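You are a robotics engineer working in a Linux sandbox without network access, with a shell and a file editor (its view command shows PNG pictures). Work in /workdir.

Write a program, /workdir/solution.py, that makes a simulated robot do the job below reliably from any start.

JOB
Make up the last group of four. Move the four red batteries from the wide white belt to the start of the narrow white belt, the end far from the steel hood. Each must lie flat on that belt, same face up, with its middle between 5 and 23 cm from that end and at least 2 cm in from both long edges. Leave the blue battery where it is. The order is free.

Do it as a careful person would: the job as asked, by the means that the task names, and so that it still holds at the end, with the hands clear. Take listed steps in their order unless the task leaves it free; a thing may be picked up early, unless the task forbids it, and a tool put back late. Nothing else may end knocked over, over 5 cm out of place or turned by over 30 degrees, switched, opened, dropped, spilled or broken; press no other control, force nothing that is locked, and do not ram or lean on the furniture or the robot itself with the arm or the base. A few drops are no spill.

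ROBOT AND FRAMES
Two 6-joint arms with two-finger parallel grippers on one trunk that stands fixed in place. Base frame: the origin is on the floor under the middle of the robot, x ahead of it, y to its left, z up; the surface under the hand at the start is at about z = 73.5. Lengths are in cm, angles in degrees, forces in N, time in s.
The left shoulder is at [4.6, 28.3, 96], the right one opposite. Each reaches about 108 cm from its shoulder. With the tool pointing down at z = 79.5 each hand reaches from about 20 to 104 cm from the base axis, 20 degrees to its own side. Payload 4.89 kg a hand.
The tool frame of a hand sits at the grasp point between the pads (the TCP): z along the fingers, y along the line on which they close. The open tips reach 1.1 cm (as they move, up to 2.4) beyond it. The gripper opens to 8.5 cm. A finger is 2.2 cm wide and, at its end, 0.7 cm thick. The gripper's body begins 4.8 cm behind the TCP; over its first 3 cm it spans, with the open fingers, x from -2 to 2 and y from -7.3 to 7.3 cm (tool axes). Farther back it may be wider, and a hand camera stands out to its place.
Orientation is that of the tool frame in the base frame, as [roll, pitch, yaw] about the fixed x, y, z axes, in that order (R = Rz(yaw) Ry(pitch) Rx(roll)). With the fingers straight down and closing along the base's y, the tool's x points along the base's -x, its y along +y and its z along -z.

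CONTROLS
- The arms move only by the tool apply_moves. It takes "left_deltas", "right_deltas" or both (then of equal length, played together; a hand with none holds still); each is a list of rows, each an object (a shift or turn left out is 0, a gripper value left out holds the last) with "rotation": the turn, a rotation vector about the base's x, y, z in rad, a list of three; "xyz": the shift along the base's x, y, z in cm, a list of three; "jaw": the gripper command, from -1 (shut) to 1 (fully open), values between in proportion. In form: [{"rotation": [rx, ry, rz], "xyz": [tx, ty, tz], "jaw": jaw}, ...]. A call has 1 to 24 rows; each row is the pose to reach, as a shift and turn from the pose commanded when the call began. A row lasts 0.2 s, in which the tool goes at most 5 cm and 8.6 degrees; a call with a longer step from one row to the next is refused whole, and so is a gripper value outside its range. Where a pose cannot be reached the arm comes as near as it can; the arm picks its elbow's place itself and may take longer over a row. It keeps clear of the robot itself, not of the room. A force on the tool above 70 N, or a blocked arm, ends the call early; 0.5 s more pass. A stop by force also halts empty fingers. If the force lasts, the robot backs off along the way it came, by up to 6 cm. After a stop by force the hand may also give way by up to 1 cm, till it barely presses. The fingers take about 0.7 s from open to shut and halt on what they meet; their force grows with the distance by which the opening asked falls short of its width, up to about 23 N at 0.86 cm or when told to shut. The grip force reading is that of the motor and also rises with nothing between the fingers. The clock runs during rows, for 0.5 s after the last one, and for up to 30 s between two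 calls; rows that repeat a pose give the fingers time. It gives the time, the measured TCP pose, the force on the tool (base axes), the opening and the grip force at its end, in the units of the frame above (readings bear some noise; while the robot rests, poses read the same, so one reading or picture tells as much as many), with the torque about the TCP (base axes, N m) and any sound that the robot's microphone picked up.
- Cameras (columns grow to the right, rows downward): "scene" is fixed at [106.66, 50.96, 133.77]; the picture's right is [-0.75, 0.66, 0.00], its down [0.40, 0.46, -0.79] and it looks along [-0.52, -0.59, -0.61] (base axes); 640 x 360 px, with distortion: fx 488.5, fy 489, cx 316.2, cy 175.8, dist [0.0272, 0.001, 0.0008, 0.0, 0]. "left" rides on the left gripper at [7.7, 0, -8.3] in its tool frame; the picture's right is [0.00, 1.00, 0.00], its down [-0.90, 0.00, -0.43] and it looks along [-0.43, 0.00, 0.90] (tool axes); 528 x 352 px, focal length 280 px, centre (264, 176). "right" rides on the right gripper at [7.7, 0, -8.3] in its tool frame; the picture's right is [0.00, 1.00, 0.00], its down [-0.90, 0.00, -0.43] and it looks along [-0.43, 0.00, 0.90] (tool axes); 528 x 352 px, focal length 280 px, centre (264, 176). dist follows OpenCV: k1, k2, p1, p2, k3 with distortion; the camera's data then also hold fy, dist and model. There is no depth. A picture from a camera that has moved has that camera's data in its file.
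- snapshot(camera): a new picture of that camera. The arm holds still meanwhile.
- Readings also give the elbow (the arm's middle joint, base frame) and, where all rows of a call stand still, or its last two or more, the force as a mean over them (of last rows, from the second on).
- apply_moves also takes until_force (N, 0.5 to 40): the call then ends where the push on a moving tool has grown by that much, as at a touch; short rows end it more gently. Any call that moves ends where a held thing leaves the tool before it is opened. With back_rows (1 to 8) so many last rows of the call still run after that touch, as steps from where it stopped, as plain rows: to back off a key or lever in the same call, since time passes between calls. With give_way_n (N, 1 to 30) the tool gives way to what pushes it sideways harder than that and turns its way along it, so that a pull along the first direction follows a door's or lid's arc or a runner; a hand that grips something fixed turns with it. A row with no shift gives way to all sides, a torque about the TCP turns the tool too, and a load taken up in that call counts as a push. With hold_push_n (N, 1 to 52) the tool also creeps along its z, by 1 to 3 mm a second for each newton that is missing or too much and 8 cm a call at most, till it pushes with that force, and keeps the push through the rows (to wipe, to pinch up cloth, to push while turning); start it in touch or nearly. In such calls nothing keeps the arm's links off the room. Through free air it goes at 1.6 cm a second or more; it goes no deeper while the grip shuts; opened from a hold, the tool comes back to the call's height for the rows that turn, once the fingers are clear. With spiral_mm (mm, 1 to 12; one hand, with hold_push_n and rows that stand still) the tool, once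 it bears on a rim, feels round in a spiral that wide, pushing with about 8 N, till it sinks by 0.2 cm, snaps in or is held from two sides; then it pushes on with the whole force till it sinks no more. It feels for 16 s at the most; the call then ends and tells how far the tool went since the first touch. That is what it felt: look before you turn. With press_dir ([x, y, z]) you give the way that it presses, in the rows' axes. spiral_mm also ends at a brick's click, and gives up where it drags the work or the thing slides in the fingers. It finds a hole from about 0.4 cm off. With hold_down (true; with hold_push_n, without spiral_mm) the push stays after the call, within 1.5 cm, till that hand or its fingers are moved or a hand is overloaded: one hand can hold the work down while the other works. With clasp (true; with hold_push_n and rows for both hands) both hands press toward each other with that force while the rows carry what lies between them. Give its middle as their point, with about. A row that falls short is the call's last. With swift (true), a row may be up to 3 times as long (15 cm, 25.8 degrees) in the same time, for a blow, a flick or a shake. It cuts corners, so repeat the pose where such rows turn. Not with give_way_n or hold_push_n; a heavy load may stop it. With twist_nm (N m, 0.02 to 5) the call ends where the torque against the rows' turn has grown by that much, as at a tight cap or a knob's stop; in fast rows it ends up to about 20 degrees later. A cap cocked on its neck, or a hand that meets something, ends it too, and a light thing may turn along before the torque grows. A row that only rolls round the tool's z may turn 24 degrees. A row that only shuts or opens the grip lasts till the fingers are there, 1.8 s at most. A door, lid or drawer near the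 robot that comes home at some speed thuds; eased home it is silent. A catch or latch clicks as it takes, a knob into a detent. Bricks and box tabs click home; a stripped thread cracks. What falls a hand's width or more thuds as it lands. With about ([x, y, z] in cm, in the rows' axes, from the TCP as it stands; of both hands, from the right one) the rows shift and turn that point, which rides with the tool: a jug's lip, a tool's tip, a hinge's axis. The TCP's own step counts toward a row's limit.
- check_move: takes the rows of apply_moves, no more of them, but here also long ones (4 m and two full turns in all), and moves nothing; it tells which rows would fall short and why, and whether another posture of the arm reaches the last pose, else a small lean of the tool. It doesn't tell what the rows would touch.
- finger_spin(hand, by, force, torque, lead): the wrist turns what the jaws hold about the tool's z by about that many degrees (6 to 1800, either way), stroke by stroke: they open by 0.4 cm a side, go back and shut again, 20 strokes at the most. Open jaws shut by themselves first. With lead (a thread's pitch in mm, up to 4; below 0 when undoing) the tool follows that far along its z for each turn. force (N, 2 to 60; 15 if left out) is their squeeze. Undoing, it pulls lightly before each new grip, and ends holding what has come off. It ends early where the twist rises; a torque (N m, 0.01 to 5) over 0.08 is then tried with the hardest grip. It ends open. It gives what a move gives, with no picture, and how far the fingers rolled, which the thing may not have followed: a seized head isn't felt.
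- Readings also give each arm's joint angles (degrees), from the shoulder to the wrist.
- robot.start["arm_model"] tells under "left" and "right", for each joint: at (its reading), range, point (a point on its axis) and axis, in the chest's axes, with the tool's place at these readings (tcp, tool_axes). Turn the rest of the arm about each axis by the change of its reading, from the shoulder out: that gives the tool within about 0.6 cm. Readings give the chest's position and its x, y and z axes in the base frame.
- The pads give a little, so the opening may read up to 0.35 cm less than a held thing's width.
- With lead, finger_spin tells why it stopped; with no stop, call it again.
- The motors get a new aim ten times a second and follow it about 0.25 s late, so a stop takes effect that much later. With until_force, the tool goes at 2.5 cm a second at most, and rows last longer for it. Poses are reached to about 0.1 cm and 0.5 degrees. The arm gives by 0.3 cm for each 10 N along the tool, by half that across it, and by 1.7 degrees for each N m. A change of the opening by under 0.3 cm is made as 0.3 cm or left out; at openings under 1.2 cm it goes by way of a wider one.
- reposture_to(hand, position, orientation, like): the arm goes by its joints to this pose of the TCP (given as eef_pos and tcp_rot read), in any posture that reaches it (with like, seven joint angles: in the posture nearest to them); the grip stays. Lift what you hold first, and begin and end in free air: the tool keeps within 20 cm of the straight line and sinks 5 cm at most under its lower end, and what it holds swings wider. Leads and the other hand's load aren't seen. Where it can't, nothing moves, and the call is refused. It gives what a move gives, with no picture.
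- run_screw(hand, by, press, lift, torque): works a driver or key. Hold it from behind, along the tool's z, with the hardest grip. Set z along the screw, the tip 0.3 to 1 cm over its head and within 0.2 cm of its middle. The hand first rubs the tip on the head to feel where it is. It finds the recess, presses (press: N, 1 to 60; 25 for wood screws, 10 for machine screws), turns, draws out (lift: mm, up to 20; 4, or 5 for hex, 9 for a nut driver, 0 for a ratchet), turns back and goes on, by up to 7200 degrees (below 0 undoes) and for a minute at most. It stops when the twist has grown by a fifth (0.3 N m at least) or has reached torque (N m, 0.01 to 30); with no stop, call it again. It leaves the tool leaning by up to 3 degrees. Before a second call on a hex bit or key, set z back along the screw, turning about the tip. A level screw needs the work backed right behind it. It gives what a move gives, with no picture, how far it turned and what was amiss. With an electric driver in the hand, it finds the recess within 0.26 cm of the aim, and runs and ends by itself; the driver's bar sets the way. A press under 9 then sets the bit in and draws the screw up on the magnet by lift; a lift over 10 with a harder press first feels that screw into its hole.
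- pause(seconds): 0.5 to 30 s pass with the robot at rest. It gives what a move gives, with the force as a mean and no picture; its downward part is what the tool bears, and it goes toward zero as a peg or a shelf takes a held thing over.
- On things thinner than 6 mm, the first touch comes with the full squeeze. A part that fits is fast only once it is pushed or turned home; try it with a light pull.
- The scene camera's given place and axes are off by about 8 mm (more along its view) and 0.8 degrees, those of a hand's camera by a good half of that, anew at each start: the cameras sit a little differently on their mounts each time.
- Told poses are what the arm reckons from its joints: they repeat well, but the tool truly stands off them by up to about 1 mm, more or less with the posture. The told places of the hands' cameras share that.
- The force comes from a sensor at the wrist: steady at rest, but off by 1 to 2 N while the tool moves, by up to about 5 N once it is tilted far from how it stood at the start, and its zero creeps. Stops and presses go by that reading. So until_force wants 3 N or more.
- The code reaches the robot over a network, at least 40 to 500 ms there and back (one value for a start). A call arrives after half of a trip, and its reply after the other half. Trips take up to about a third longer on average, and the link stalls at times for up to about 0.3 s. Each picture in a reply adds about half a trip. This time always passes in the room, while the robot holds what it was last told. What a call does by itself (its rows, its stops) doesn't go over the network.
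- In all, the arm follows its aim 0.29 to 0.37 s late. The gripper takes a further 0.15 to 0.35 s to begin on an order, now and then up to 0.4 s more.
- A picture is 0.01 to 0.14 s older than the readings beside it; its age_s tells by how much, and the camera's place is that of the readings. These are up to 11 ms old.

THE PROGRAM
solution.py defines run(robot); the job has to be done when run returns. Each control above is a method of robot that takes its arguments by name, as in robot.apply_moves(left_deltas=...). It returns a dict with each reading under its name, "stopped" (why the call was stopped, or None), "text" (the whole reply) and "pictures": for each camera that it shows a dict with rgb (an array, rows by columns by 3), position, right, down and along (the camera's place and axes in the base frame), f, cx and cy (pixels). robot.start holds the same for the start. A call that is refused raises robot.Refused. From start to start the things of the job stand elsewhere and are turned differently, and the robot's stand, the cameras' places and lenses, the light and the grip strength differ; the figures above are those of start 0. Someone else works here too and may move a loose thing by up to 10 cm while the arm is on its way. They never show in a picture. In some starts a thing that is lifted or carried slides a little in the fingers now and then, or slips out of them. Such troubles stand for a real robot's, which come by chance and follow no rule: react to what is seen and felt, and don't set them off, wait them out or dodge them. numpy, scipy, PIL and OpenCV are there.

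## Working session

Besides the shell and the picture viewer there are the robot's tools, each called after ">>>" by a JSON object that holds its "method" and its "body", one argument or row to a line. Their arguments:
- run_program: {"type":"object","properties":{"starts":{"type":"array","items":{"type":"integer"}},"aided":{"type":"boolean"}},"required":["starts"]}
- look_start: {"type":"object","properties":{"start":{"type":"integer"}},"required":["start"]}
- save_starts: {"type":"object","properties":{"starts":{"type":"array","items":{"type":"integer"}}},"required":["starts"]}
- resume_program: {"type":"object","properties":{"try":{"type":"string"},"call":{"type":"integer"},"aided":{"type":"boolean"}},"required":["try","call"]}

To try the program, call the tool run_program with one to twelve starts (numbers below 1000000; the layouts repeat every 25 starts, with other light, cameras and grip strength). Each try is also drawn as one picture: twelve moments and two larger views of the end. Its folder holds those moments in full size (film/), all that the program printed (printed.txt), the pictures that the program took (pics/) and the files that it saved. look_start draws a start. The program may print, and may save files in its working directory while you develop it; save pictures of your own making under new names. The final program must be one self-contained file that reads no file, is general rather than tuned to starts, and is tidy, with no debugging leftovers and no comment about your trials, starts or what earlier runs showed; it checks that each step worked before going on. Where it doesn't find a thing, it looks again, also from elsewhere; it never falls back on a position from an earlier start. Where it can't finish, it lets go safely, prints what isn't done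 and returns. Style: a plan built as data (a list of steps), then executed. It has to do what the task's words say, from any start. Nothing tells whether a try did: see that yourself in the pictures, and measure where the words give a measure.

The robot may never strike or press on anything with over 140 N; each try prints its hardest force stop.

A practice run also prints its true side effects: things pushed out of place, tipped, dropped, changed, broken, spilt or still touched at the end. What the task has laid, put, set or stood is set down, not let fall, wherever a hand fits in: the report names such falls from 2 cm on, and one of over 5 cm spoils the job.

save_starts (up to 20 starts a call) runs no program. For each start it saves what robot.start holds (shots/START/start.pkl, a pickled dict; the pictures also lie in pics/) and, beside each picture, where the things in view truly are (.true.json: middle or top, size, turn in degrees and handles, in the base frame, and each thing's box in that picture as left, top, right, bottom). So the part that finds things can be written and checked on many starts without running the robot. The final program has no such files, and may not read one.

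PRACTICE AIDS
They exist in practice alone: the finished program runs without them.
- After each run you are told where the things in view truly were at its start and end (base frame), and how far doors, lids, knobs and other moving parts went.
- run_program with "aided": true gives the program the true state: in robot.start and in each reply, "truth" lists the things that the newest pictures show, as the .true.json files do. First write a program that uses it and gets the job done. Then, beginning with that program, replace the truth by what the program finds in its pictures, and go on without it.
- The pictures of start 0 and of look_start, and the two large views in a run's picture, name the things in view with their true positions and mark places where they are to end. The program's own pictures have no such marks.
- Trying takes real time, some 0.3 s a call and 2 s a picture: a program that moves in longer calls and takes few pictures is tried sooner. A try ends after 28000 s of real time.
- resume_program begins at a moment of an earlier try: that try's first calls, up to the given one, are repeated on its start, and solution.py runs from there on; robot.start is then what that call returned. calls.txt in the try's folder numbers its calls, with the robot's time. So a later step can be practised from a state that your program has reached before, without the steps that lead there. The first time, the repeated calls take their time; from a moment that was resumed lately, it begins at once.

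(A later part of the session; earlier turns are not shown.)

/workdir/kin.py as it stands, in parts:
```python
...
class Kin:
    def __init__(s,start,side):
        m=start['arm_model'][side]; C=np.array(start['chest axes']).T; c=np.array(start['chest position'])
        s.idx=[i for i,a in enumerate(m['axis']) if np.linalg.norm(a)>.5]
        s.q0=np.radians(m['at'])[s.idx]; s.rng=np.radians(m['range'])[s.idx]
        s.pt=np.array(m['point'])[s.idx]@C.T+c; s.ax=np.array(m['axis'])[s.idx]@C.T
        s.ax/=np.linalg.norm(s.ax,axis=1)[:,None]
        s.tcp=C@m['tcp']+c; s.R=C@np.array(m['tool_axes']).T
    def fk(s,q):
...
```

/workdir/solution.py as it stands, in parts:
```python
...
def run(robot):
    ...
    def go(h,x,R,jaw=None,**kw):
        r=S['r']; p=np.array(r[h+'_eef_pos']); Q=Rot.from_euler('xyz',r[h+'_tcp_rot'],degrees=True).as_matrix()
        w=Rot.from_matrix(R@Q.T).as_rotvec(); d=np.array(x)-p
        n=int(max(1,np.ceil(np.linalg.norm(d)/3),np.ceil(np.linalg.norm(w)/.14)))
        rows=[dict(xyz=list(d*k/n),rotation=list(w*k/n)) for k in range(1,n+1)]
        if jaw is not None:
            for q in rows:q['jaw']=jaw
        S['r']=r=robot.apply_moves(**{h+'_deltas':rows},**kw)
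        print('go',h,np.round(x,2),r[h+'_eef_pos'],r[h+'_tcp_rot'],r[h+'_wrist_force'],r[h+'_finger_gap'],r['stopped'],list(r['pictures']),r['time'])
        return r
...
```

```bash
cd /workdir; cat > core.py <<'E'
"""Move the four red batteries from the wide belt to the start of the narrow belt.

Lengths are in cm, angles in degrees. A hand pose is (x, y, z, yaw, lean): the hand
points down, is leant about the line on which its fingers close, and is then turned
about the vertical. A battery stays level for as long as the lean does not change.
"""

import itertools
from collections import namedtuple

import cv2
import numpy as np
from scipy.ndimage import map_coordinates
from scipy.spatial.transform import Rotation

# The job
BELT_Z = 73.5
GROUP = 4
LENGTH, WIDTH, HEIGHT = 4.8, 2.6, 1.7
CASE_LENGTH = 4.6           # a battery without its terminals
ZONE = (5.0, 23.0)          # from the start of the narrow belt
EDGE_MARGIN = 2.0
LOADING_LENGTH = 110.0      # farther along the narrow belt lie the finished groups
SLOT_PITCH = (6.8, 8.0)     # across and along the belt

# The gripper
OPEN = 8.5
TIP = 2.4                   # gripping fingertips beyond the TCP
FINGER_WIDTH = 2.2
FINGER_DEPTH = 1.0
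TIP_CLEARANCE = 0.3
JAW_PLAY = 2.2              # extra opening to go round a battery
LEANS = (0, -5, 5, -10, 10, -15, 15, -20, 20, -25, 25, 30, 35, 40, 45, 50)

# Motion
LOOK_BACK = 7.0             # from the grip, back along the fingers
CARRY_LIFT = 2.8            # clears a battery that lies on the belt
FREE_STEP, CARRY_STEP, NEAR_STEP, TURN_STEP = 4.0, 2.5, 1.2, 7.5
MAX_SETBACKS = 14

Battery = namedtuple("Battery", "xy yaw red score")
Grip = namedtuple("Grip", "arm battery span pick place")


class Setback(Exception):
    """A step did not have the effect that it should have."""


# ---------------------------------------------------------------- geometry

def wrap(angle, period=360.0):
    return (angle + period / 2) % period - period / 2


def direction(yaw):
    return np.stack([np.cos(np.radians(yaw)), np.sin(np.radians(yaw))], -1)


def bearing(vector):
    return np.degrees(np.arctan2(vector[1], vector[0]))


def distance(a, b):
    return float(np.linalg.norm(np.subtract(a, b)))


def at_height(xy, z):
    return np.concatenate([xy, np.broadcast_to(z, xy.shape[:-1])[..., None]], -1)


def lattice(centre, spans, counts):
    """All points of a regular grid round centre, one a row."""
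    axes = [np.linspace(c - s, c + s, n) for c, s, n in zip(centre, spans, counts)]
    return np.stack(np.meshgrid(*axes), -1).reshape(-1, len(axes))


def rectangle(xy, yaw, length, width):
    signs = np.array([[1, 1], [1, -1], [-1, -1], [-1, 1]]) / 2
    return xy + signs @ [direction(yaw) * length, direction(yaw + 90) * width]


def separation(a, b):
    """Gap between two rectangles; negative where they overlap."""
    edges = np.array([a[1] - a[0], a[2] - a[1], b[1] - b[0], b[2] - b[1]])
    edges /= np.linalg.norm(edges, axis=1, keepdims=True)
    a, b = a @ edges.T, b @ edges.T
    return max((a.min(0) - b.max(0)).max(), (b.min(0) - a.max(0)).max())


def tool_axes(pose):
    return Rotation.from_euler("yz", [180 + pose[4], pose[3]], degrees=True).as_matrix()


def grip_pose(xy, yaw, lean):
    """Fingers aimed at the middle of a battery's top, their tips just off the belt."""
    fingers = tool_axes([0, 0, 0, yaw, lean])[:, 2]
    corner = FINGER_WIDTH / 2 * abs(np.sin(np.radians(lean)))
    beyond_top = (HEIGHT - TIP_CLEARANCE - corner) / -fingers[2]
    return np.r_[np.r_[xy, BELT_Z + HEIGHT] + fingers * (beyond_top - TIP), yaw, lean]


def backed(pose, by):
    return np.r_[pose[:3] - by * tool_axes(pose)[:, 2], pose[3:]]


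def raised(pose, by):
    return pose + np.array([0, 0, by, 0, 0])


class Belts:
    """Belt coordinates: across, from the strip between the belts into the wide one,
    and along, from their start towards the hood."""

    def __init__(self, origin, yaw, narrow):
        self.origin, self.yaw, self.narrow = origin, yaw, narrow
        self.axes = np.array([direction(yaw), direction(yaw - 90)])

    def to_base(self, across, along):
        return self.origin + np.stack(np.broadcast_arrays(across, along), -1) @ self.axes

    def from_base(self, xy):
        return self.axes @ (xy - self.origin)

    def viewpoint(self, across, along, height, lean=0.0):
        return np.r_[self.to_base(across, along), BELT_Z + height, self.yaw, lean]

    def in_zone(self, xy, spare=1.0):
        across, along = self.from_base(xy)
        inset = min(across - self.narrow[0], self.narrow[1] - across)
        return inset > EDGE_MARGIN + spare and ZONE[0] + spare < along < ZONE[1] - spare

    def in_play(self, xy):
        across, along = self.from_base(xy)
        return self.narrow[0] < across < 40 and along > 0 and (across > 0 or along < LOADING_LENGTH)

    def slots(self):
        """Two columns of two places, each listed from the robot's side."""
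        return [[self.to_base(np.mean(self.narrow) + row * SLOT_PITCH[0],
                              np.mean(ZONE) + column * SLOT_PITCH[1])
                 for row in (-0.5, 0.5)] for column in (-0.5, 0.5)]


#VISION

# ---------------------------------------------------------------- arms

class Arm:
    """One arm with its gripper and camera."""

    def __init__(self, robot, side):
        self.robot, self.side, self.reply = robot, side, robot.start
        self.mount = np.zeros(4)
        self.yaw = 0.0
        model = robot.start["arm_model"][side]
        chest, chest_axes = robot.start["chest position"], np.array(robot.start["chest axes"])
        points = np.array(model["point"] + [model["tcp"]]) @ chest_axes + chest
        base, shoulder, _, elbow, wrist, _, _, tcp = points
        hinge = np.array(model["axis"][1]) @ chest_axes
        fingers = np.array(model["tool_axes"][2]) @ chest_axes
        self.base = base
        self.side_offset = (tcp - base) @ hinge
        self.hand_length = (tcp - wrist) @ fingers
        self.wrist_length = (tcp - wrist) @ np.cross(fingers, hinge)
        self.stretch = sum(np.linalg.norm(np.cross(link, hinge))
                           for link in (elbow - shoulder, wrist - elbow))
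        self.roll_limit = model["range"][6][1] - 5
        self.rest = np.array([base[0] + 42, base[1] * 1.35, BELT_Z + 28, 0, 0])

    def read(self, name):
        return self.reply[f"{self.side}_{name}"]

    def frame(self):
        turn = Rotation.from_euler("xyz", self.read("tcp_rot"), degrees=True)
        return np.array(self.read("eef_pos")), turn.as_matrix()

    def pose(self):
        position, axes = self.frame()
        yaw = self.yaw + wrap(bearing(axes[:, 1]) - 90 - self.yaw)
        return np.r_[position, yaw, np.degrees(np.arcsin(axes[2, 0]))]

    def spare_reach(self, pose):
        """How much farther the arm could stretch at a pose; negative if it can't get there."""
        axes = tool_axes(pose)
        fingers = axes[:, 2]
        wrist = pose[:3] - self.hand_length * fingers - self.base
        radius = np.linalg.norm(wrist[:2])
        if radius < 32:
            return -1.0
        heading = bearing(wrist) - np.degrees(np.arcsin(self.side_offset / radius))
        hinge = np.r_[direction(heading + 90), 0]
        link = np.cross(fingers, hinge)
        link /= np.linalg.norm(link)
        roll = bearing([-link @ axes[:, 0], -link @ axes[:, 1]])
        turn = pose[3] - heading
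        if abs(turn + wrap(roll - turn)) > self.roll_limit:
            return -1.0
        return self.stretch - distance(wrist, self.wrist_length * link + self.side_offset * hinge)

    def send(self, rows, **guard):
        self.reply = self.robot.apply_moves(**{f"{self.side}_deltas": rows}, **guard)
        return self.reply["stopped"]

    def glide(self, poses, step, **guard):
        """Go through poses on straight lines; gives the reason if the move was stopped."""
        path = []
        for a, b in zip([self.pose(), *poses], poses):
            rows = max(distance(a[:3], b[:3]) / step, distance(a[3:], b[3:]) / TURN_STEP)
            path.extend(np.linspace(a, b, int(rows) + 2)[1:])
        for part in np.array_split(path, (len(path) + 22) // 23):
            position, axes = self.frame()
            rows = [{"xyz": (pose[:3] - position).tolist(),
                     "rotation": Rotation.from_matrix(tool_axes(pose) @ axes.T).as_rotvec().tolist()}
                    for pose in part]
            stopped = self.send(rows, **guard)
            self.yaw = part[-1][3]
            if stopped:
                return stopped
        return None

    def move(self, *poses, step=FREE_STEP):
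        for path in (poses, poses[-1:]):
            stopped = self.glide(path, step)
            if stopped:
                raise Setback(stopped)
            if self.is_at(poses[-1]):
                return
        raise Setback(f"the {self.side} hand fell short of its aim")

    def is_at(self, pose):
        here = self.pose()
        return distance(here[:3], pose[:3]) < 0.4 and distance(here[3:], pose[3:]) < 2.5

    def feel_to(self, pose, force):
        """Creep to a pose or till something is in the way; gives the distance left."""
        left = distance(self.pose()[:3], pose[:3])
        stopped = self.glide([pose], 0.5, until_force=force)
        left = distance(self.pose()[:3], pose[:3])
        return left if stopped else 0.0

    def open_to(self, gap):
        if abs(self.read("finger_gap") - gap) > 0.15:
            self.send([{"jaw": float(np.clip(2 * gap / OPEN - 1, -1, 1))}])

    def holds(self, span):
        return -0.6 < self.read("finger_gap") - span < 0.6

    def view(self):
        picture = self.robot.snapshot(camera=self.side)["pictures"][self.side]
        return View(picture, *self.frame(), self.mount, self.read("finger_gap"))


# ---------------------------------------------------------------- planning

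def finger_room(xy, yaw, span, others):
    """Least gap between the opened fingers round a battery at xy and the other batteries."""
    sweep = rectangle(xy, yaw, FINGER_WIDTH + 0.6, span + JAW_PLAY + 2 * FINGER_DEPTH)
    return min((separation(sweep, rectangle(other.xy, other.yaw, LENGTH, WIDTH))
                for other in others), default=np.inf)


def reach_cost(arm, pose):
    spare = min(arm.spare_reach(p) for p in (pose, raised(pose, CARRY_LIFT), backed(pose, LOOK_BACK)))
    return 12 * max(0.0, 2.5 - spare) if spare > 0.35 else np.inf


def rated_grips(arm, battery, slots, others):
    """Every way for an arm to take a battery to one of the slots, with its cost."""
    for turn, skew, lean in itertools.product(range(-270, 271, 90), (0, -10, 10, -20, 20), LEANS):
        yaw = battery.yaw + turn + skew
        span = LENGTH if turn % 180 else WIDTH
        pick = grip_pose(battery.xy, yaw, lean)
        if arm.spare_reach(pick) < 0:
            continue
        room = finger_room(battery.xy, yaw, span, others)
        cost = (reach_cost(arm, pick) + abs(lean) + 0.08 * abs(yaw) + 5 * abs(skew)
                + 35 * (span == LENGTH) + 100 * max(0.0, 0.4 - room))
        if cost == np.inf or room < -0.7:
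            continue
        for (slot, slot_yaw), half_turn in itertools.product(slots, (-180, 0, 180)):
            place = grip_pose(slot, slot_yaw + turn % 180 + half_turn, lean)
            total = (cost + reach_cost(arm, place) + 0.05 * abs(place[3] - yaw)
                     + 0.05 * abs(place[3]) + 0.05 * distance(slot, battery.xy))
            if total < np.inf:
                yield total, Grip(arm, battery, span, pick, place)


def carry_route(arm, start, end, others, belts):
    """Poses from start to end that stay over the belts and keep off the other batteries."""
    middle = belts.from_base((start[:2] + end[:2]) / 2)
    bends = [middle] + [bend for bend in lattice(middle, (21, 30), (15, 21))
                        if bend[0] > belts.narrow[0] + 5 and bend[1] > 7]
    rated = []
    for bend in bends:
        xy = belts.to_base(*bend)
        first, second = distance(start[:2], xy), distance(xy, end[:2])
        via = np.r_[xy, (start + (end - start) * first / (first + second))[2:]]
        track = np.vstack([np.linspace(start, via, 24), np.linspace(via, end, 24)])
        crowding = sum(max(0.0, 6.5 - np.linalg.norm(track[:, :2] - other.xy, axis=1).min())
                       for other in others)
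        rated.append((first + second + 10 * crowding, via, track))
    for _, via, track in sorted(rated, key=lambda entry: entry[0]):
        if all(arm.spare_reach(pose) > 0.2 for pose in track):
            return [via, end]
    raise Setback("there is no way to carry the battery to its place")


# ---------------------------------------------------------------- the job

class Job:
    """What is known about the belts and batteries, and the steps that plans are made of."""

    def __init__(self, robot):
        self.arms = {side: Arm(robot, side) for side in ("left", "right")}
        self.belts = None
        self.batteries = []
        self.grip = None
        self.holding = False

    def placed(self):
        return [b for b in self.batteries if b.red and self.belts.in_zone(b.xy)]

    def waiting(self):
        return [b for b in self.batteries if b.red and not self.belts.in_zone(b.xy)]

    def apart_from(self, battery):
        return [b for b in self.batteries if distance(b.xy, battery.xy) > 2]

    def observe(self, arm):
        """Take a picture and let it replace what was known of the part that it shows."""
        view = arm.view()
        seen = [b for b in find_batteries(view) if self.belts.in_play(b.xy)]
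        self.batteries = seen + [b for b in self.batteries if not view.shows(b.xy)
                                 and all(distance(b.xy, new.xy) > 2.4 for new in seen)]
        return seen

    def make_way_for(self, arm, *poses):
        """Send the other hand to rest if it is near any of the poses."""
        other = self.arms["right" if arm.side == "left" else "left"]
        outward = np.sign(other.base[1])
        if any((other.pose()[1] - pose[1]) * outward < 45 for pose in poses):
            self.rest(other.side)

    def travel(self, arm, pose):
        self.make_way_for(arm, pose)
        arm.move(pose)

    def best_grip(self, batteries, arms):
        slots = []
        for column in self.belts.slots():
            free = [slot for slot in column if all(distance(slot, b.xy) > 5.5 for b in self.batteries)]
            slots += [(slot, self.belts.yaw) for slot in free[:1]]
        rated = [(cost + 20 * (arm.side == "right"), grip) for battery in batteries for arm in arms
                 for cost, grip in rated_grips(arm, battery, slots, self.apart_from(battery))]
        if not rated:
            raise Setback("no hand can take the battery to a free place")
        return min(rated, key=lambda entry: entry[0])[1]

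    # Steps

    def rest(self, side):
        arm = self.arms[side]
        if not arm.is_at(arm.rest):
            arm.move(raised(arm.pose(), 4), arm.rest)

    def locate_belts(self):
        arm = self.arms["left"]
        for x, y in ((60, 12), (60, 30), (48, 0), (74, 20)):
            self.travel(arm, np.array([x, y, BELT_Z + 44, 0, 0]))
            self.belts = find_belts(arm.view())
            if self.belts:
                return
        raise Setback("the start of the belts was not found")

    def calibrate(self, side):
        arm = self.arms[side]
        for along in (38, 46, 54):
            self.travel(arm, self.belts.viewpoint(-9, along + 46 * (side == "right"), 22))
            mount = find_mount(arm.view())
            if mount is not None:
                arm.mount += mount
                return
        raise Setback(f"the {side} camera could not make out its fingers")

    def measure_belts(self):
        arm = self.arms["left"]
        for across, along in ((-12, 14), (-15, 20), (-10, 8)):
            self.travel(arm, self.belts.viewpoint(across, along, 28))
            belts = find_belts(arm.view())
            if belts and distance(belts.origin, self.belts.origin) < 4:
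                self.belts = belts
                return
        raise Setback("the start of the narrow belt could not be measured")

    def survey(self):
        self.batteries = []
        stations = [("left", -12, 14, 28), ("left", 6, 28, 38), ("right", 6, 74, 38),
                    ("right", -12, 70, 36), ("left", -12, 35, 36),
                    ("left", 12, 15, 24), ("left", 10, 42, 24), ("right", 10, 60, 24),
                    ("right", 10, 88, 24), ("right", 4, 112, 36)]
        for side, *station in stations:
            arm = self.arms[side]
            self.travel(arm, self.belts.viewpoint(*station))
            self.observe(arm)
            if len(self.placed()) + len(self.waiting()) >= GROUP:
                return

    def choose(self):
        if not self.waiting():
            raise Setback("a red battery is missing")
        farthest = max(self.waiting(), key=lambda b: self.belts.from_base(b.xy)[1])
        self.grip = self.best_grip([farthest], self.arms.values())

    def aim(self):
        for _ in range(4):
            arm, battery, _, pick, place = self.grip
            self.make_way_for(arm, pick, place)
            arm.move(backed(pick, LOOK_BACK))
            near = [b for b in self.observe(arm) if b.red and distance(b.xy, battery.xy) < 12
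                    and not self.belts.in_zone(b.xy)]
            if not near:
                raise Setback("the battery is no longer where it was seen")
            self.grip = self.best_grip([min(near, key=lambda b: distance(b.xy, battery.xy))], [arm])
            if distance(self.grip.pick[:3], pick[:3]) < 1.5 and distance(self.grip.pick[3:], pick[3:]) < 15:
                return
        raise Setback("the battery does not stay in one place")

    def reach_down(self):
        arm, battery, span, pick, _ = self.grip
        arm.open_to(span + JAW_PLAY)
        arm.move(backed(pick, 3.5), step=NEAR_STEP)
        if arm.feel_to(pick, 5) > 0.4:
            raise Setback("the fingers met something on their way down")
        arm.view()

    def take(self):
        arm, battery, span, pick, _ = self.grip
        arm.open_to(0)
        if not arm.holds(span):
            raise Setback("the fingers did not close on the battery")
        self.holding = True
        self.batteries = self.apart_from(battery)
        arm.move(raised(pick, CARRY_LIFT), step=NEAR_STEP)

    def carry(self):
        arm, _, span, _, place = self.grip
        route = carry_route(arm, arm.pose(), raised(place, CARRY_LIFT), self.batteries, self.belts)
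        arm.move(*route, step=CARRY_STEP)
        if not arm.holds(span):
            raise Setback("the battery slipped out of the fingers")
        arm.view()

    def set_down(self):
        arm, _, span, _, place = self.grip
        left = arm.feel_to(raised(place, -0.6), 4)
        arm.open_to(span + 1.4)
        self.holding = False
        arm.move(backed(place, LOOK_BACK), step=NEAR_STEP)
        arm.open_to(OPEN)

    def check_place(self):
        arm, _, _, _, place = self.grip
        self.grip = None
        if not any(b.red and self.belts.in_zone(b.xy) and distance(b.xy, place[:2]) < 4
                   for b in self.observe(arm)):
            raise Setback("the battery is not seen where it was set down")

    def let_go(self):
        if not self.grip:
            return
        arm, _, span, pick, _ = self.grip
        if self.holding and arm.read("finger_gap") > 1:
            arm.feel_to(raised(arm.pose(), pick[2] - arm.pose()[2] - 0.6), 4)
        if arm.read("finger_gap") > 1:
            arm.open_to(max(arm.read("finger_gap"), span) + 1.4)
        self.grip, self.holding = None, False
        arm.move(backed(arm.pose(), LOOK_BACK), step=NEAR_STEP)
        arm.open_to(OPEN)

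    def confirm(self):
        self.survey()
        if len(self.placed()) < GROUP:
            raise Setback("the group is not complete")


PREPARE = [("locate_belts",), ("calibrate", "left"), ("calibrate", "right"), ("measure_belts",)]
TRANSFER = [("choose",), ("aim",), ("reach_down",), ("take",), ("carry",), ("set_down",), ("check_place",)]
FINISH = [("let_go",), ("rest", "right"), ("rest", "left")]


def execute(job, plan):
    for name, *arguments in plan:
        getattr(job, name)(*arguments)


def run(robot):
    job = Job(robot)
    execute(job, PREPARE)
    for _ in range(5):
        try:
            execute(job, [("let_go",), ("survey",)])
            execute(job, TRANSFER * (GROUP - len(job.placed())) + [("confirm",)])
            break
        except (Setback, robot.Refused) as setback:
            print(f"Setback: {setback}")
    execute(job, FINISH)
E
cat > vision.py <<'E'
# ---------------------------------------------------------------- vision

class View:
    """A hand camera's picture. mount corrects the camera's place (tool axes) and roll (rad)."""

    def __init__(self, picture, tcp, axes, mount, gap):
        self.rgb = np.asarray(picture["rgb"], np.float32)
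        self.grey = self.rgb.mean(2)
        self.tcp, self.tool, self.gap = tcp, axes, gap
        self.position = picture["position"] + axes @ mount[:3]
        roll = Rotation.from_rotvec(np.multiply(picture["along"], mount[3]))
        self.axes = roll.apply([picture["right"], picture["down"], picture["along"]])
        self.focal = np.array([picture["f"], picture.get("fy", picture["f"])])
        self.centre = np.array([picture["cx"], picture["cy"]]) - 0.5

    def project(self, points):
        local = (points - self.position) @ self.axes.T
        return self.centre + self.focal * local[..., :2] / np.maximum(local[..., 2:], 0.1)

    def sample(self, image, points):
        return map_coordinates(image, np.moveaxis(self.project(points), -1, 0)[::-1], order=1)

    def shows(self, xy):
        uv = self.project(at_height(rectangle(xy, 0, 6, 6), BELT_Z + HEIGHT))
        return bool((uv > 0).all() and (uv < [528, 215]).all())
E
cat > hook_aided.py <<'E'

# ---- aided stubs
import pickle
_T={}; _LOG=[]
def _view(self):
    r=self.robot.snapshot(camera=self.side); p=r['pictures'][self.side]; _T['t']=r['truth']
    _LOG.append(dict(p=p,frame=self.frame(),gap=self.read('finger_gap'),side=self.side,truth=r['truth'],step=_T.get('step')))
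    return View(p,*self.frame(),self.mount,self.read('finger_gap'))
Arm.view=_view
def find_mount(v): return np.zeros(4)
def find_belts(v):
    t=[t for t in _T['t'] if 'belt' in t['name']][0]['top']
    return Belts(np.array([t[0]+10,t[1]+14]),0.,(-19.5,-.5))
def find_batteries(v):
    return [Battery(np.array(t['centre'][:2]),wrap(t['yaw']+90,180),t['name']=='block battery',1) for t in _T['t'] if 'battery' in t['name'] and (lambda u:(u>10).all() and (u<[518,260]).all())(v.project(np.array(t['centre'])))]
def execute(job,plan):
    for name,*a in plan:
        _T['step']=name
        getattr(job,name)(*a)
        g=job.grip
        if g and name!='choose':
            A=g.arm; print(name,A.side,g.span,A.pose().round(1),'gap',A.read('finger_gap'),A.read('grip_force'),'F',A.read('wrist_force'),'q',A.read('joint angles'),'spare %.1f'%A.spare_reach(A.pose()),A.reply['time'])
_run=run
def run(robot):
    try: _run(robot)
    finally: pickle.dump(_LOG,open('log.pkl','wb'))
E
cat > build.py <<'E'
import sys
s=open('core.py').read().replace('#VISION\n',open('vision.py').read()+'\n')
open('full.py','w').write(s)
for h in sys.argv[1:]: s+=open(h).read()
open('solution.py','w').write(s)
E
python3 build.py hook_aided.py
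cat > t_kin.py <<'E'
import pickle,time,numpy as np,full as F,kin,json,glob
class R: start=pickle.load(open('shots/0/start.pkl','rb'))
rng=np.random.default_rng(0)
for h in('left','right'):
    a=F.Arm(R,h);k=kin.Kin(R.start,h); print(a.side_offset,a.hand_length,a.wrist_length,a.stretch,a.pose(),a.spare_reach(a.rest))
    for _ in range(6):
        p=np.array([rng.uniform(60,90),rng.uniform(-15,15),77,rng.uniform(-170,170),rng.uniform(-25,25)])
        q,ok=k.ik(k.q0.copy(),p[:3],F.tool_axes(p),100); assert np.allclose(F.tool_axes(p),kin.axes(*p[3:]))
        print(p.round(),ok,np.degrees(q).round(),round(a.spare_reach(p),2),round(81.7-np.sqrt(42.5**2+39.2**2+2*42.5*39.2*np.cos(q[2])),2))
for i in range(25):
    R.start=pickle.load(open(f'shots/{i}/start.pkl','rb')); J=F.Job(R)
    T=json.load(open(f'shots/{i}/pics/000_scene.true.json'))['things']
    t=[t for t in T if 'belt' in t['name']][0]['top']; J.belts=F.Belts(np.array([t[0]+10,t[1]+14]),0.,(-19.5,-.5))
    J.batteries=[F.Battery(np.array(t['centre'][:2]),F.wrap(t['yaw']+90,180),t['name']=='block battery',1) for t in T if 'batt' in t['name']]
    o=[];t0=time.time()
    for _ in range(4):
        J.choose();g=J.grip;J.batteries=J.apart_from(g.battery)
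        F.carry_route(g.arm,F.raised(g.pick,2.8),F.raised(g.place,2.8),J.batteries,J.belts)
        s=min(sum(J.belts.slots(),[]),key=lambda s:F.distance(s,g.place[:2]));J.batteries.append(F.Battery(s,0,True,1))
        o.append(f"{g.arm.side[0]}{'W' if g.span<3 else 'L'} y{g.pick[3]:.0f}>{g.place[3]:.0f} l{g.pick[4]:.0f} s{g.arm.spare_reach(g.pick):.1f}")
    print(i,o,round(time.time()-t0,1),[round(J.arms[s].spare_reach(J.belts.viewpoint(*v))) for s,*v in [("left", 6, 28, 38), ("right", 6, 74, 38),("left", 12, 15, 24), ("left", 10, 42, 24), ("right", 10, 60, 24),("right", 10, 88, 24), ("right", 4, 112, 36)]])
E
python3 t_kin.py
```

```text
-13.424661536986438 24.210624000824957 10.00454825078191 81.70518916173397 [ 5.81300000e+01  2.33400000e+01  9.94400000e+01  0.00000000e+00
 -6.89672859e-34] 37.72943696142275
[  79.   -7.   77. -156.  -24.] False [  20.   87.    2.   62.   73. -138.] -1.66 0.01
[84. 12. 77. 36. 11.] True [  9.  64.  44. 100.  82.  45.] 5.88 5.87
[ 76.  13.  77. 107. -25.] True [ 18.  59.  55.  99. 110. 129.] 9.32 9.31
[ 86. -14.  77.  78. -16.] False [  31.  117.   70. -778.  106.  109.] -7.86 14.94
[ 86.   1.  77. -68.  -4.] True [ 18.  69.  37. 108.  87. -50.] 4.11 4.11
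[ 61. -11.  77.  58.   7.] True [ 32.  50.  75. 125.  83.  90.] 16.84 16.83
13.401932536077277 24.207756999910274 9.996552680262077 81.71322801280638 [ 64.2  -24.19  99.89   0.     0.  ] 37.72979255974976
[ 78.  -3.  77. 169.  24.] True [  22.   54.   77.  151.  103. -149.] 17.64 17.63
[81.  5. 77. 64. -6.] True [ 22.  64.  47. 115.  86. -42.] 6.69 6.69
[64.  7. 77.  9. -9.] True [ 31.  48.  83. 139.  94.  22.] 20.38 20.38
[ 75.  12.  77. 148.  -7.] True [  27.   68.   38.  102.   84. -120.] 4.36 4.37
[77. -5. 77. 32. -8.] True [ 17.  52.  73. 133.  88. -15.] 16.05 16.05
[ 72.  12.  77. -93.   6.] True [ 29.  60.  56. 119.  85. 122.] 9.45 9.44
0 ['rW y10>0 l0 s8.5', 'lW y-81>0 l0 s8.3', 'lW y18>0 l0 s8.4', 'lW y-43>0 l0 s7.8'] 2.0 [3, 10, 8, -1, 11, 12, 5]
1 ['lW y86>0 l5 s3.3', 'lW y-20>0 l0 s6.1', 'lW y59>0 l-15 s0.8', 'lW y67>0 l0 s9.0'] 1.6 [-1, 6, 3, -5, 7, 7, 1]
2 ['rW y53>0 l0 s4.9', 'lW y-85>0 l0 s3.4', 'lW y44>0 l-25 s2.1', 'lW y-29>0 l0 s4.2'] 1.4 [-1, 6, 3, -5, 7, 7, 1]
3 ['rW y-136>180 l40 s2.8', 'lW y9>0 l0 s13.0', 'lW y-2>0 l-25 s2.4', 'lW y-7>0 l0 s3.7'] 1.0 [-5, 1, -1, -10, 2, 3, -3]
4 ['rW y-66>0 l0 s8.5', 'lW y-32>0 l-20 s3.7', 'lW y-16>0 l-20 s3.0', 'lW y122>0 l40 s2.4'] 0.8 [-1, 6, 3, -5, 7, 7, 1]
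5 ['rW y-33>0 l0 s26.1', 'rW y-32>0 l0 s13.6', 'rW y24>0 l0 s2.9', 'lW y-89>0 l0 s5.2'] 1.5 [1, 10, 6, -4, 12, 11, 3]
6 ['rW y69>0 l0 s9.8', 'lW y-6>0 l-25 s3.7', 'lW y-16>0 l-25 s1.0', 'lW y-24>0 l0 s8.2'] 1.2 [-4, 1, 0, -7, 1, 3, -1]
7 ['rW y59>0 l0 s12.5', 'lW y-60>0 l0 s4.8', 'lW y-36>0 l-25 s2.3', 'lW y86>0 l0 s4.1'] 1.5 [4, 10, 9, 1, 10, 13, 7]
8 ['lW y59>0 l0 s3.9', 'lW y-9>0 l-25 s1.9', 'lL y-29>-90 l-10 s2.8', 'lW y-40>0 l0 s11.6'] 1.2 [0, 6, 5, -3, 6, 8, 3]
9 ['rW y11>0 l0 s17.9', 'lW y42>0 l0 s1.5', 'lW y-40>0 l0 s9.8', 'lW y-6>0 l-25 s1.8'] 1.8 [4, 10, 9, 1, 10, 13, 7]
10 ['lW y43>0 l0 s8.0', 'lW y-69>0 l0 s11.9', 'lW y-80>0 l0 s20.0', 'lW y-41>0 l0 s17.2'] 2.3 [3, 10, 8, -1, 11, 12, 5]
11 ['rW y-19>0 l0 s17.1', 'rW y28>0 l0 s13.2', 'rW y-87>0 l0 s12.1', 'lW y-53>0 l-20 s2.9'] 1.5 [-1, 6, 3, -5, 7, 7, 1]
12 ['rW y35>0 l0 s5.1', 'rW y77>0 l0 s11.9', 'rW y-81>0 l0 s17.7', 'lW y-8>0 l-20 s3.6'] 1.3 [-3, 6, 2, -8, 8, 7, -1]
13 ['rW y-82>0 l0 s9.0', 'lW y89>0 l5 s2.7', 'lW y48>0 l-20 s2.4', 'lL y-39>-90 l-25 s2.7'] 1.3 [-3, 6, 2, -8, 8, 7, -1]
14 ['rW y31>0 l0 s3.8', 'rW y-41>0 l0 s12.6', 'lW y-49>0 l-15 s2.2', 'lW y-56>0 l0 s8.2'] 1.4 [-7, 1, -3, -12, 3, 2, -5]
15 ['rW y-82>0 l-15 s0.8', 'rW y-76>0 l0 s7.8', 'rW y143>180 l40 s0.7', 'lW y26>0 l-25 s1.8'] 0.8 [-1, 6, 3, -5, 7, 7, 1]
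16 ['lW y-38>0 l-15 s3.5', 'lW y-3>0 l0 s4.5', 'lW y-45>0 l0 s19.1', 'lL y-11>-90 l-10 s3.4'] 1.5 [4, 10, 9, 1, 10, 13, 7]
17 ['rW y-59>0 l0 s12.5', 'lW y73>0 l0 s3.0', 'lW y29>0 l0 s10.0', 'lW y53>0 l-15 s2.6'] 1.4 [0, 5, 5, -3, 6, 8, 3]
18 ['rW y-33>0 l-5 s2.5', 'rW y40>0 l0 s20.7', 'lW y3>0 l0 s11.1', 'lW y16>0 l0 s13.1'] 1.5 [3, 10, 8, -1, 11, 12, 5]
19 ['rW y74>0 l0 s6.7', 'rW y35>0 l0 s9.3', 'lW y57>0 l-5 s1.0', 'lW y-61>0 l0 s15.3'] 1.3 [-1, 6, 3, -5, 7, 7, 1]
20 ['lW y-75>0 l-10 s3.7', 'lW y44>0 l0 s11.4', 'lW y33>0 l0 s5.4', 'lW y-81>0 l0 s6.1'] 1.8 [3, 10, 8, -1, 11, 12, 5]
21 ['rW y3>0 l0 s5.6', 'lW y-34>0 l-20 s2.6', 'lW y-85>0 l0 s6.5', 'lW y-41>0 l-15 s2.9'] 1.3 [1, 10, 6, -4, 12, 11, 3]
22 ['rW y19>0 l0 s3.5', 'rW y-13>0 l0 s18.5', 'lW y51>0 l0 s5.0', 'lW y-75>0 l-10 s2.5'] 1.4 [-3, 6, 2, -8, 8, 7, -1]
23 ['rW y29>0 l0 s2.8', 'lW y2>0 l-10 s3.2', 'lW y42>0 l-25 s2.9', 'lW y83>0 l0 s8.1'] 1.2 [-4, 1, 0, -7, 1, 3, -1]
24 ['rW y-74>0 l0 s6.1', 'lW y11>0 l-5 s3.9', 'lW y-31>0 l0 s8.7', 'lW y19>0 l-25 s2.8'] 1.5 [-1, 6, 3, -5, 7, 7, 1]
```

```bash
cd /workdir; python3 - <<'E'
s=open('core.py').read()
s=s.replace('''    def travel(self, arm, pose):
        self.make_way_for(arm, pose)
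''','''    def travel(self, arm, pose):
        """Go to a viewpoint; where it is too far, look at the same place from nearer by."""
        while arm.spare_reach(pose) < 4 and pose[4] > -20:
            pose = pose - [2, 0, 0, 0, 2]
        self.make_way_for(arm, pose)
''')
open('core.py','w').write(s)
E
python3 build.py hook_aided.py
```

```text
(no output)
```

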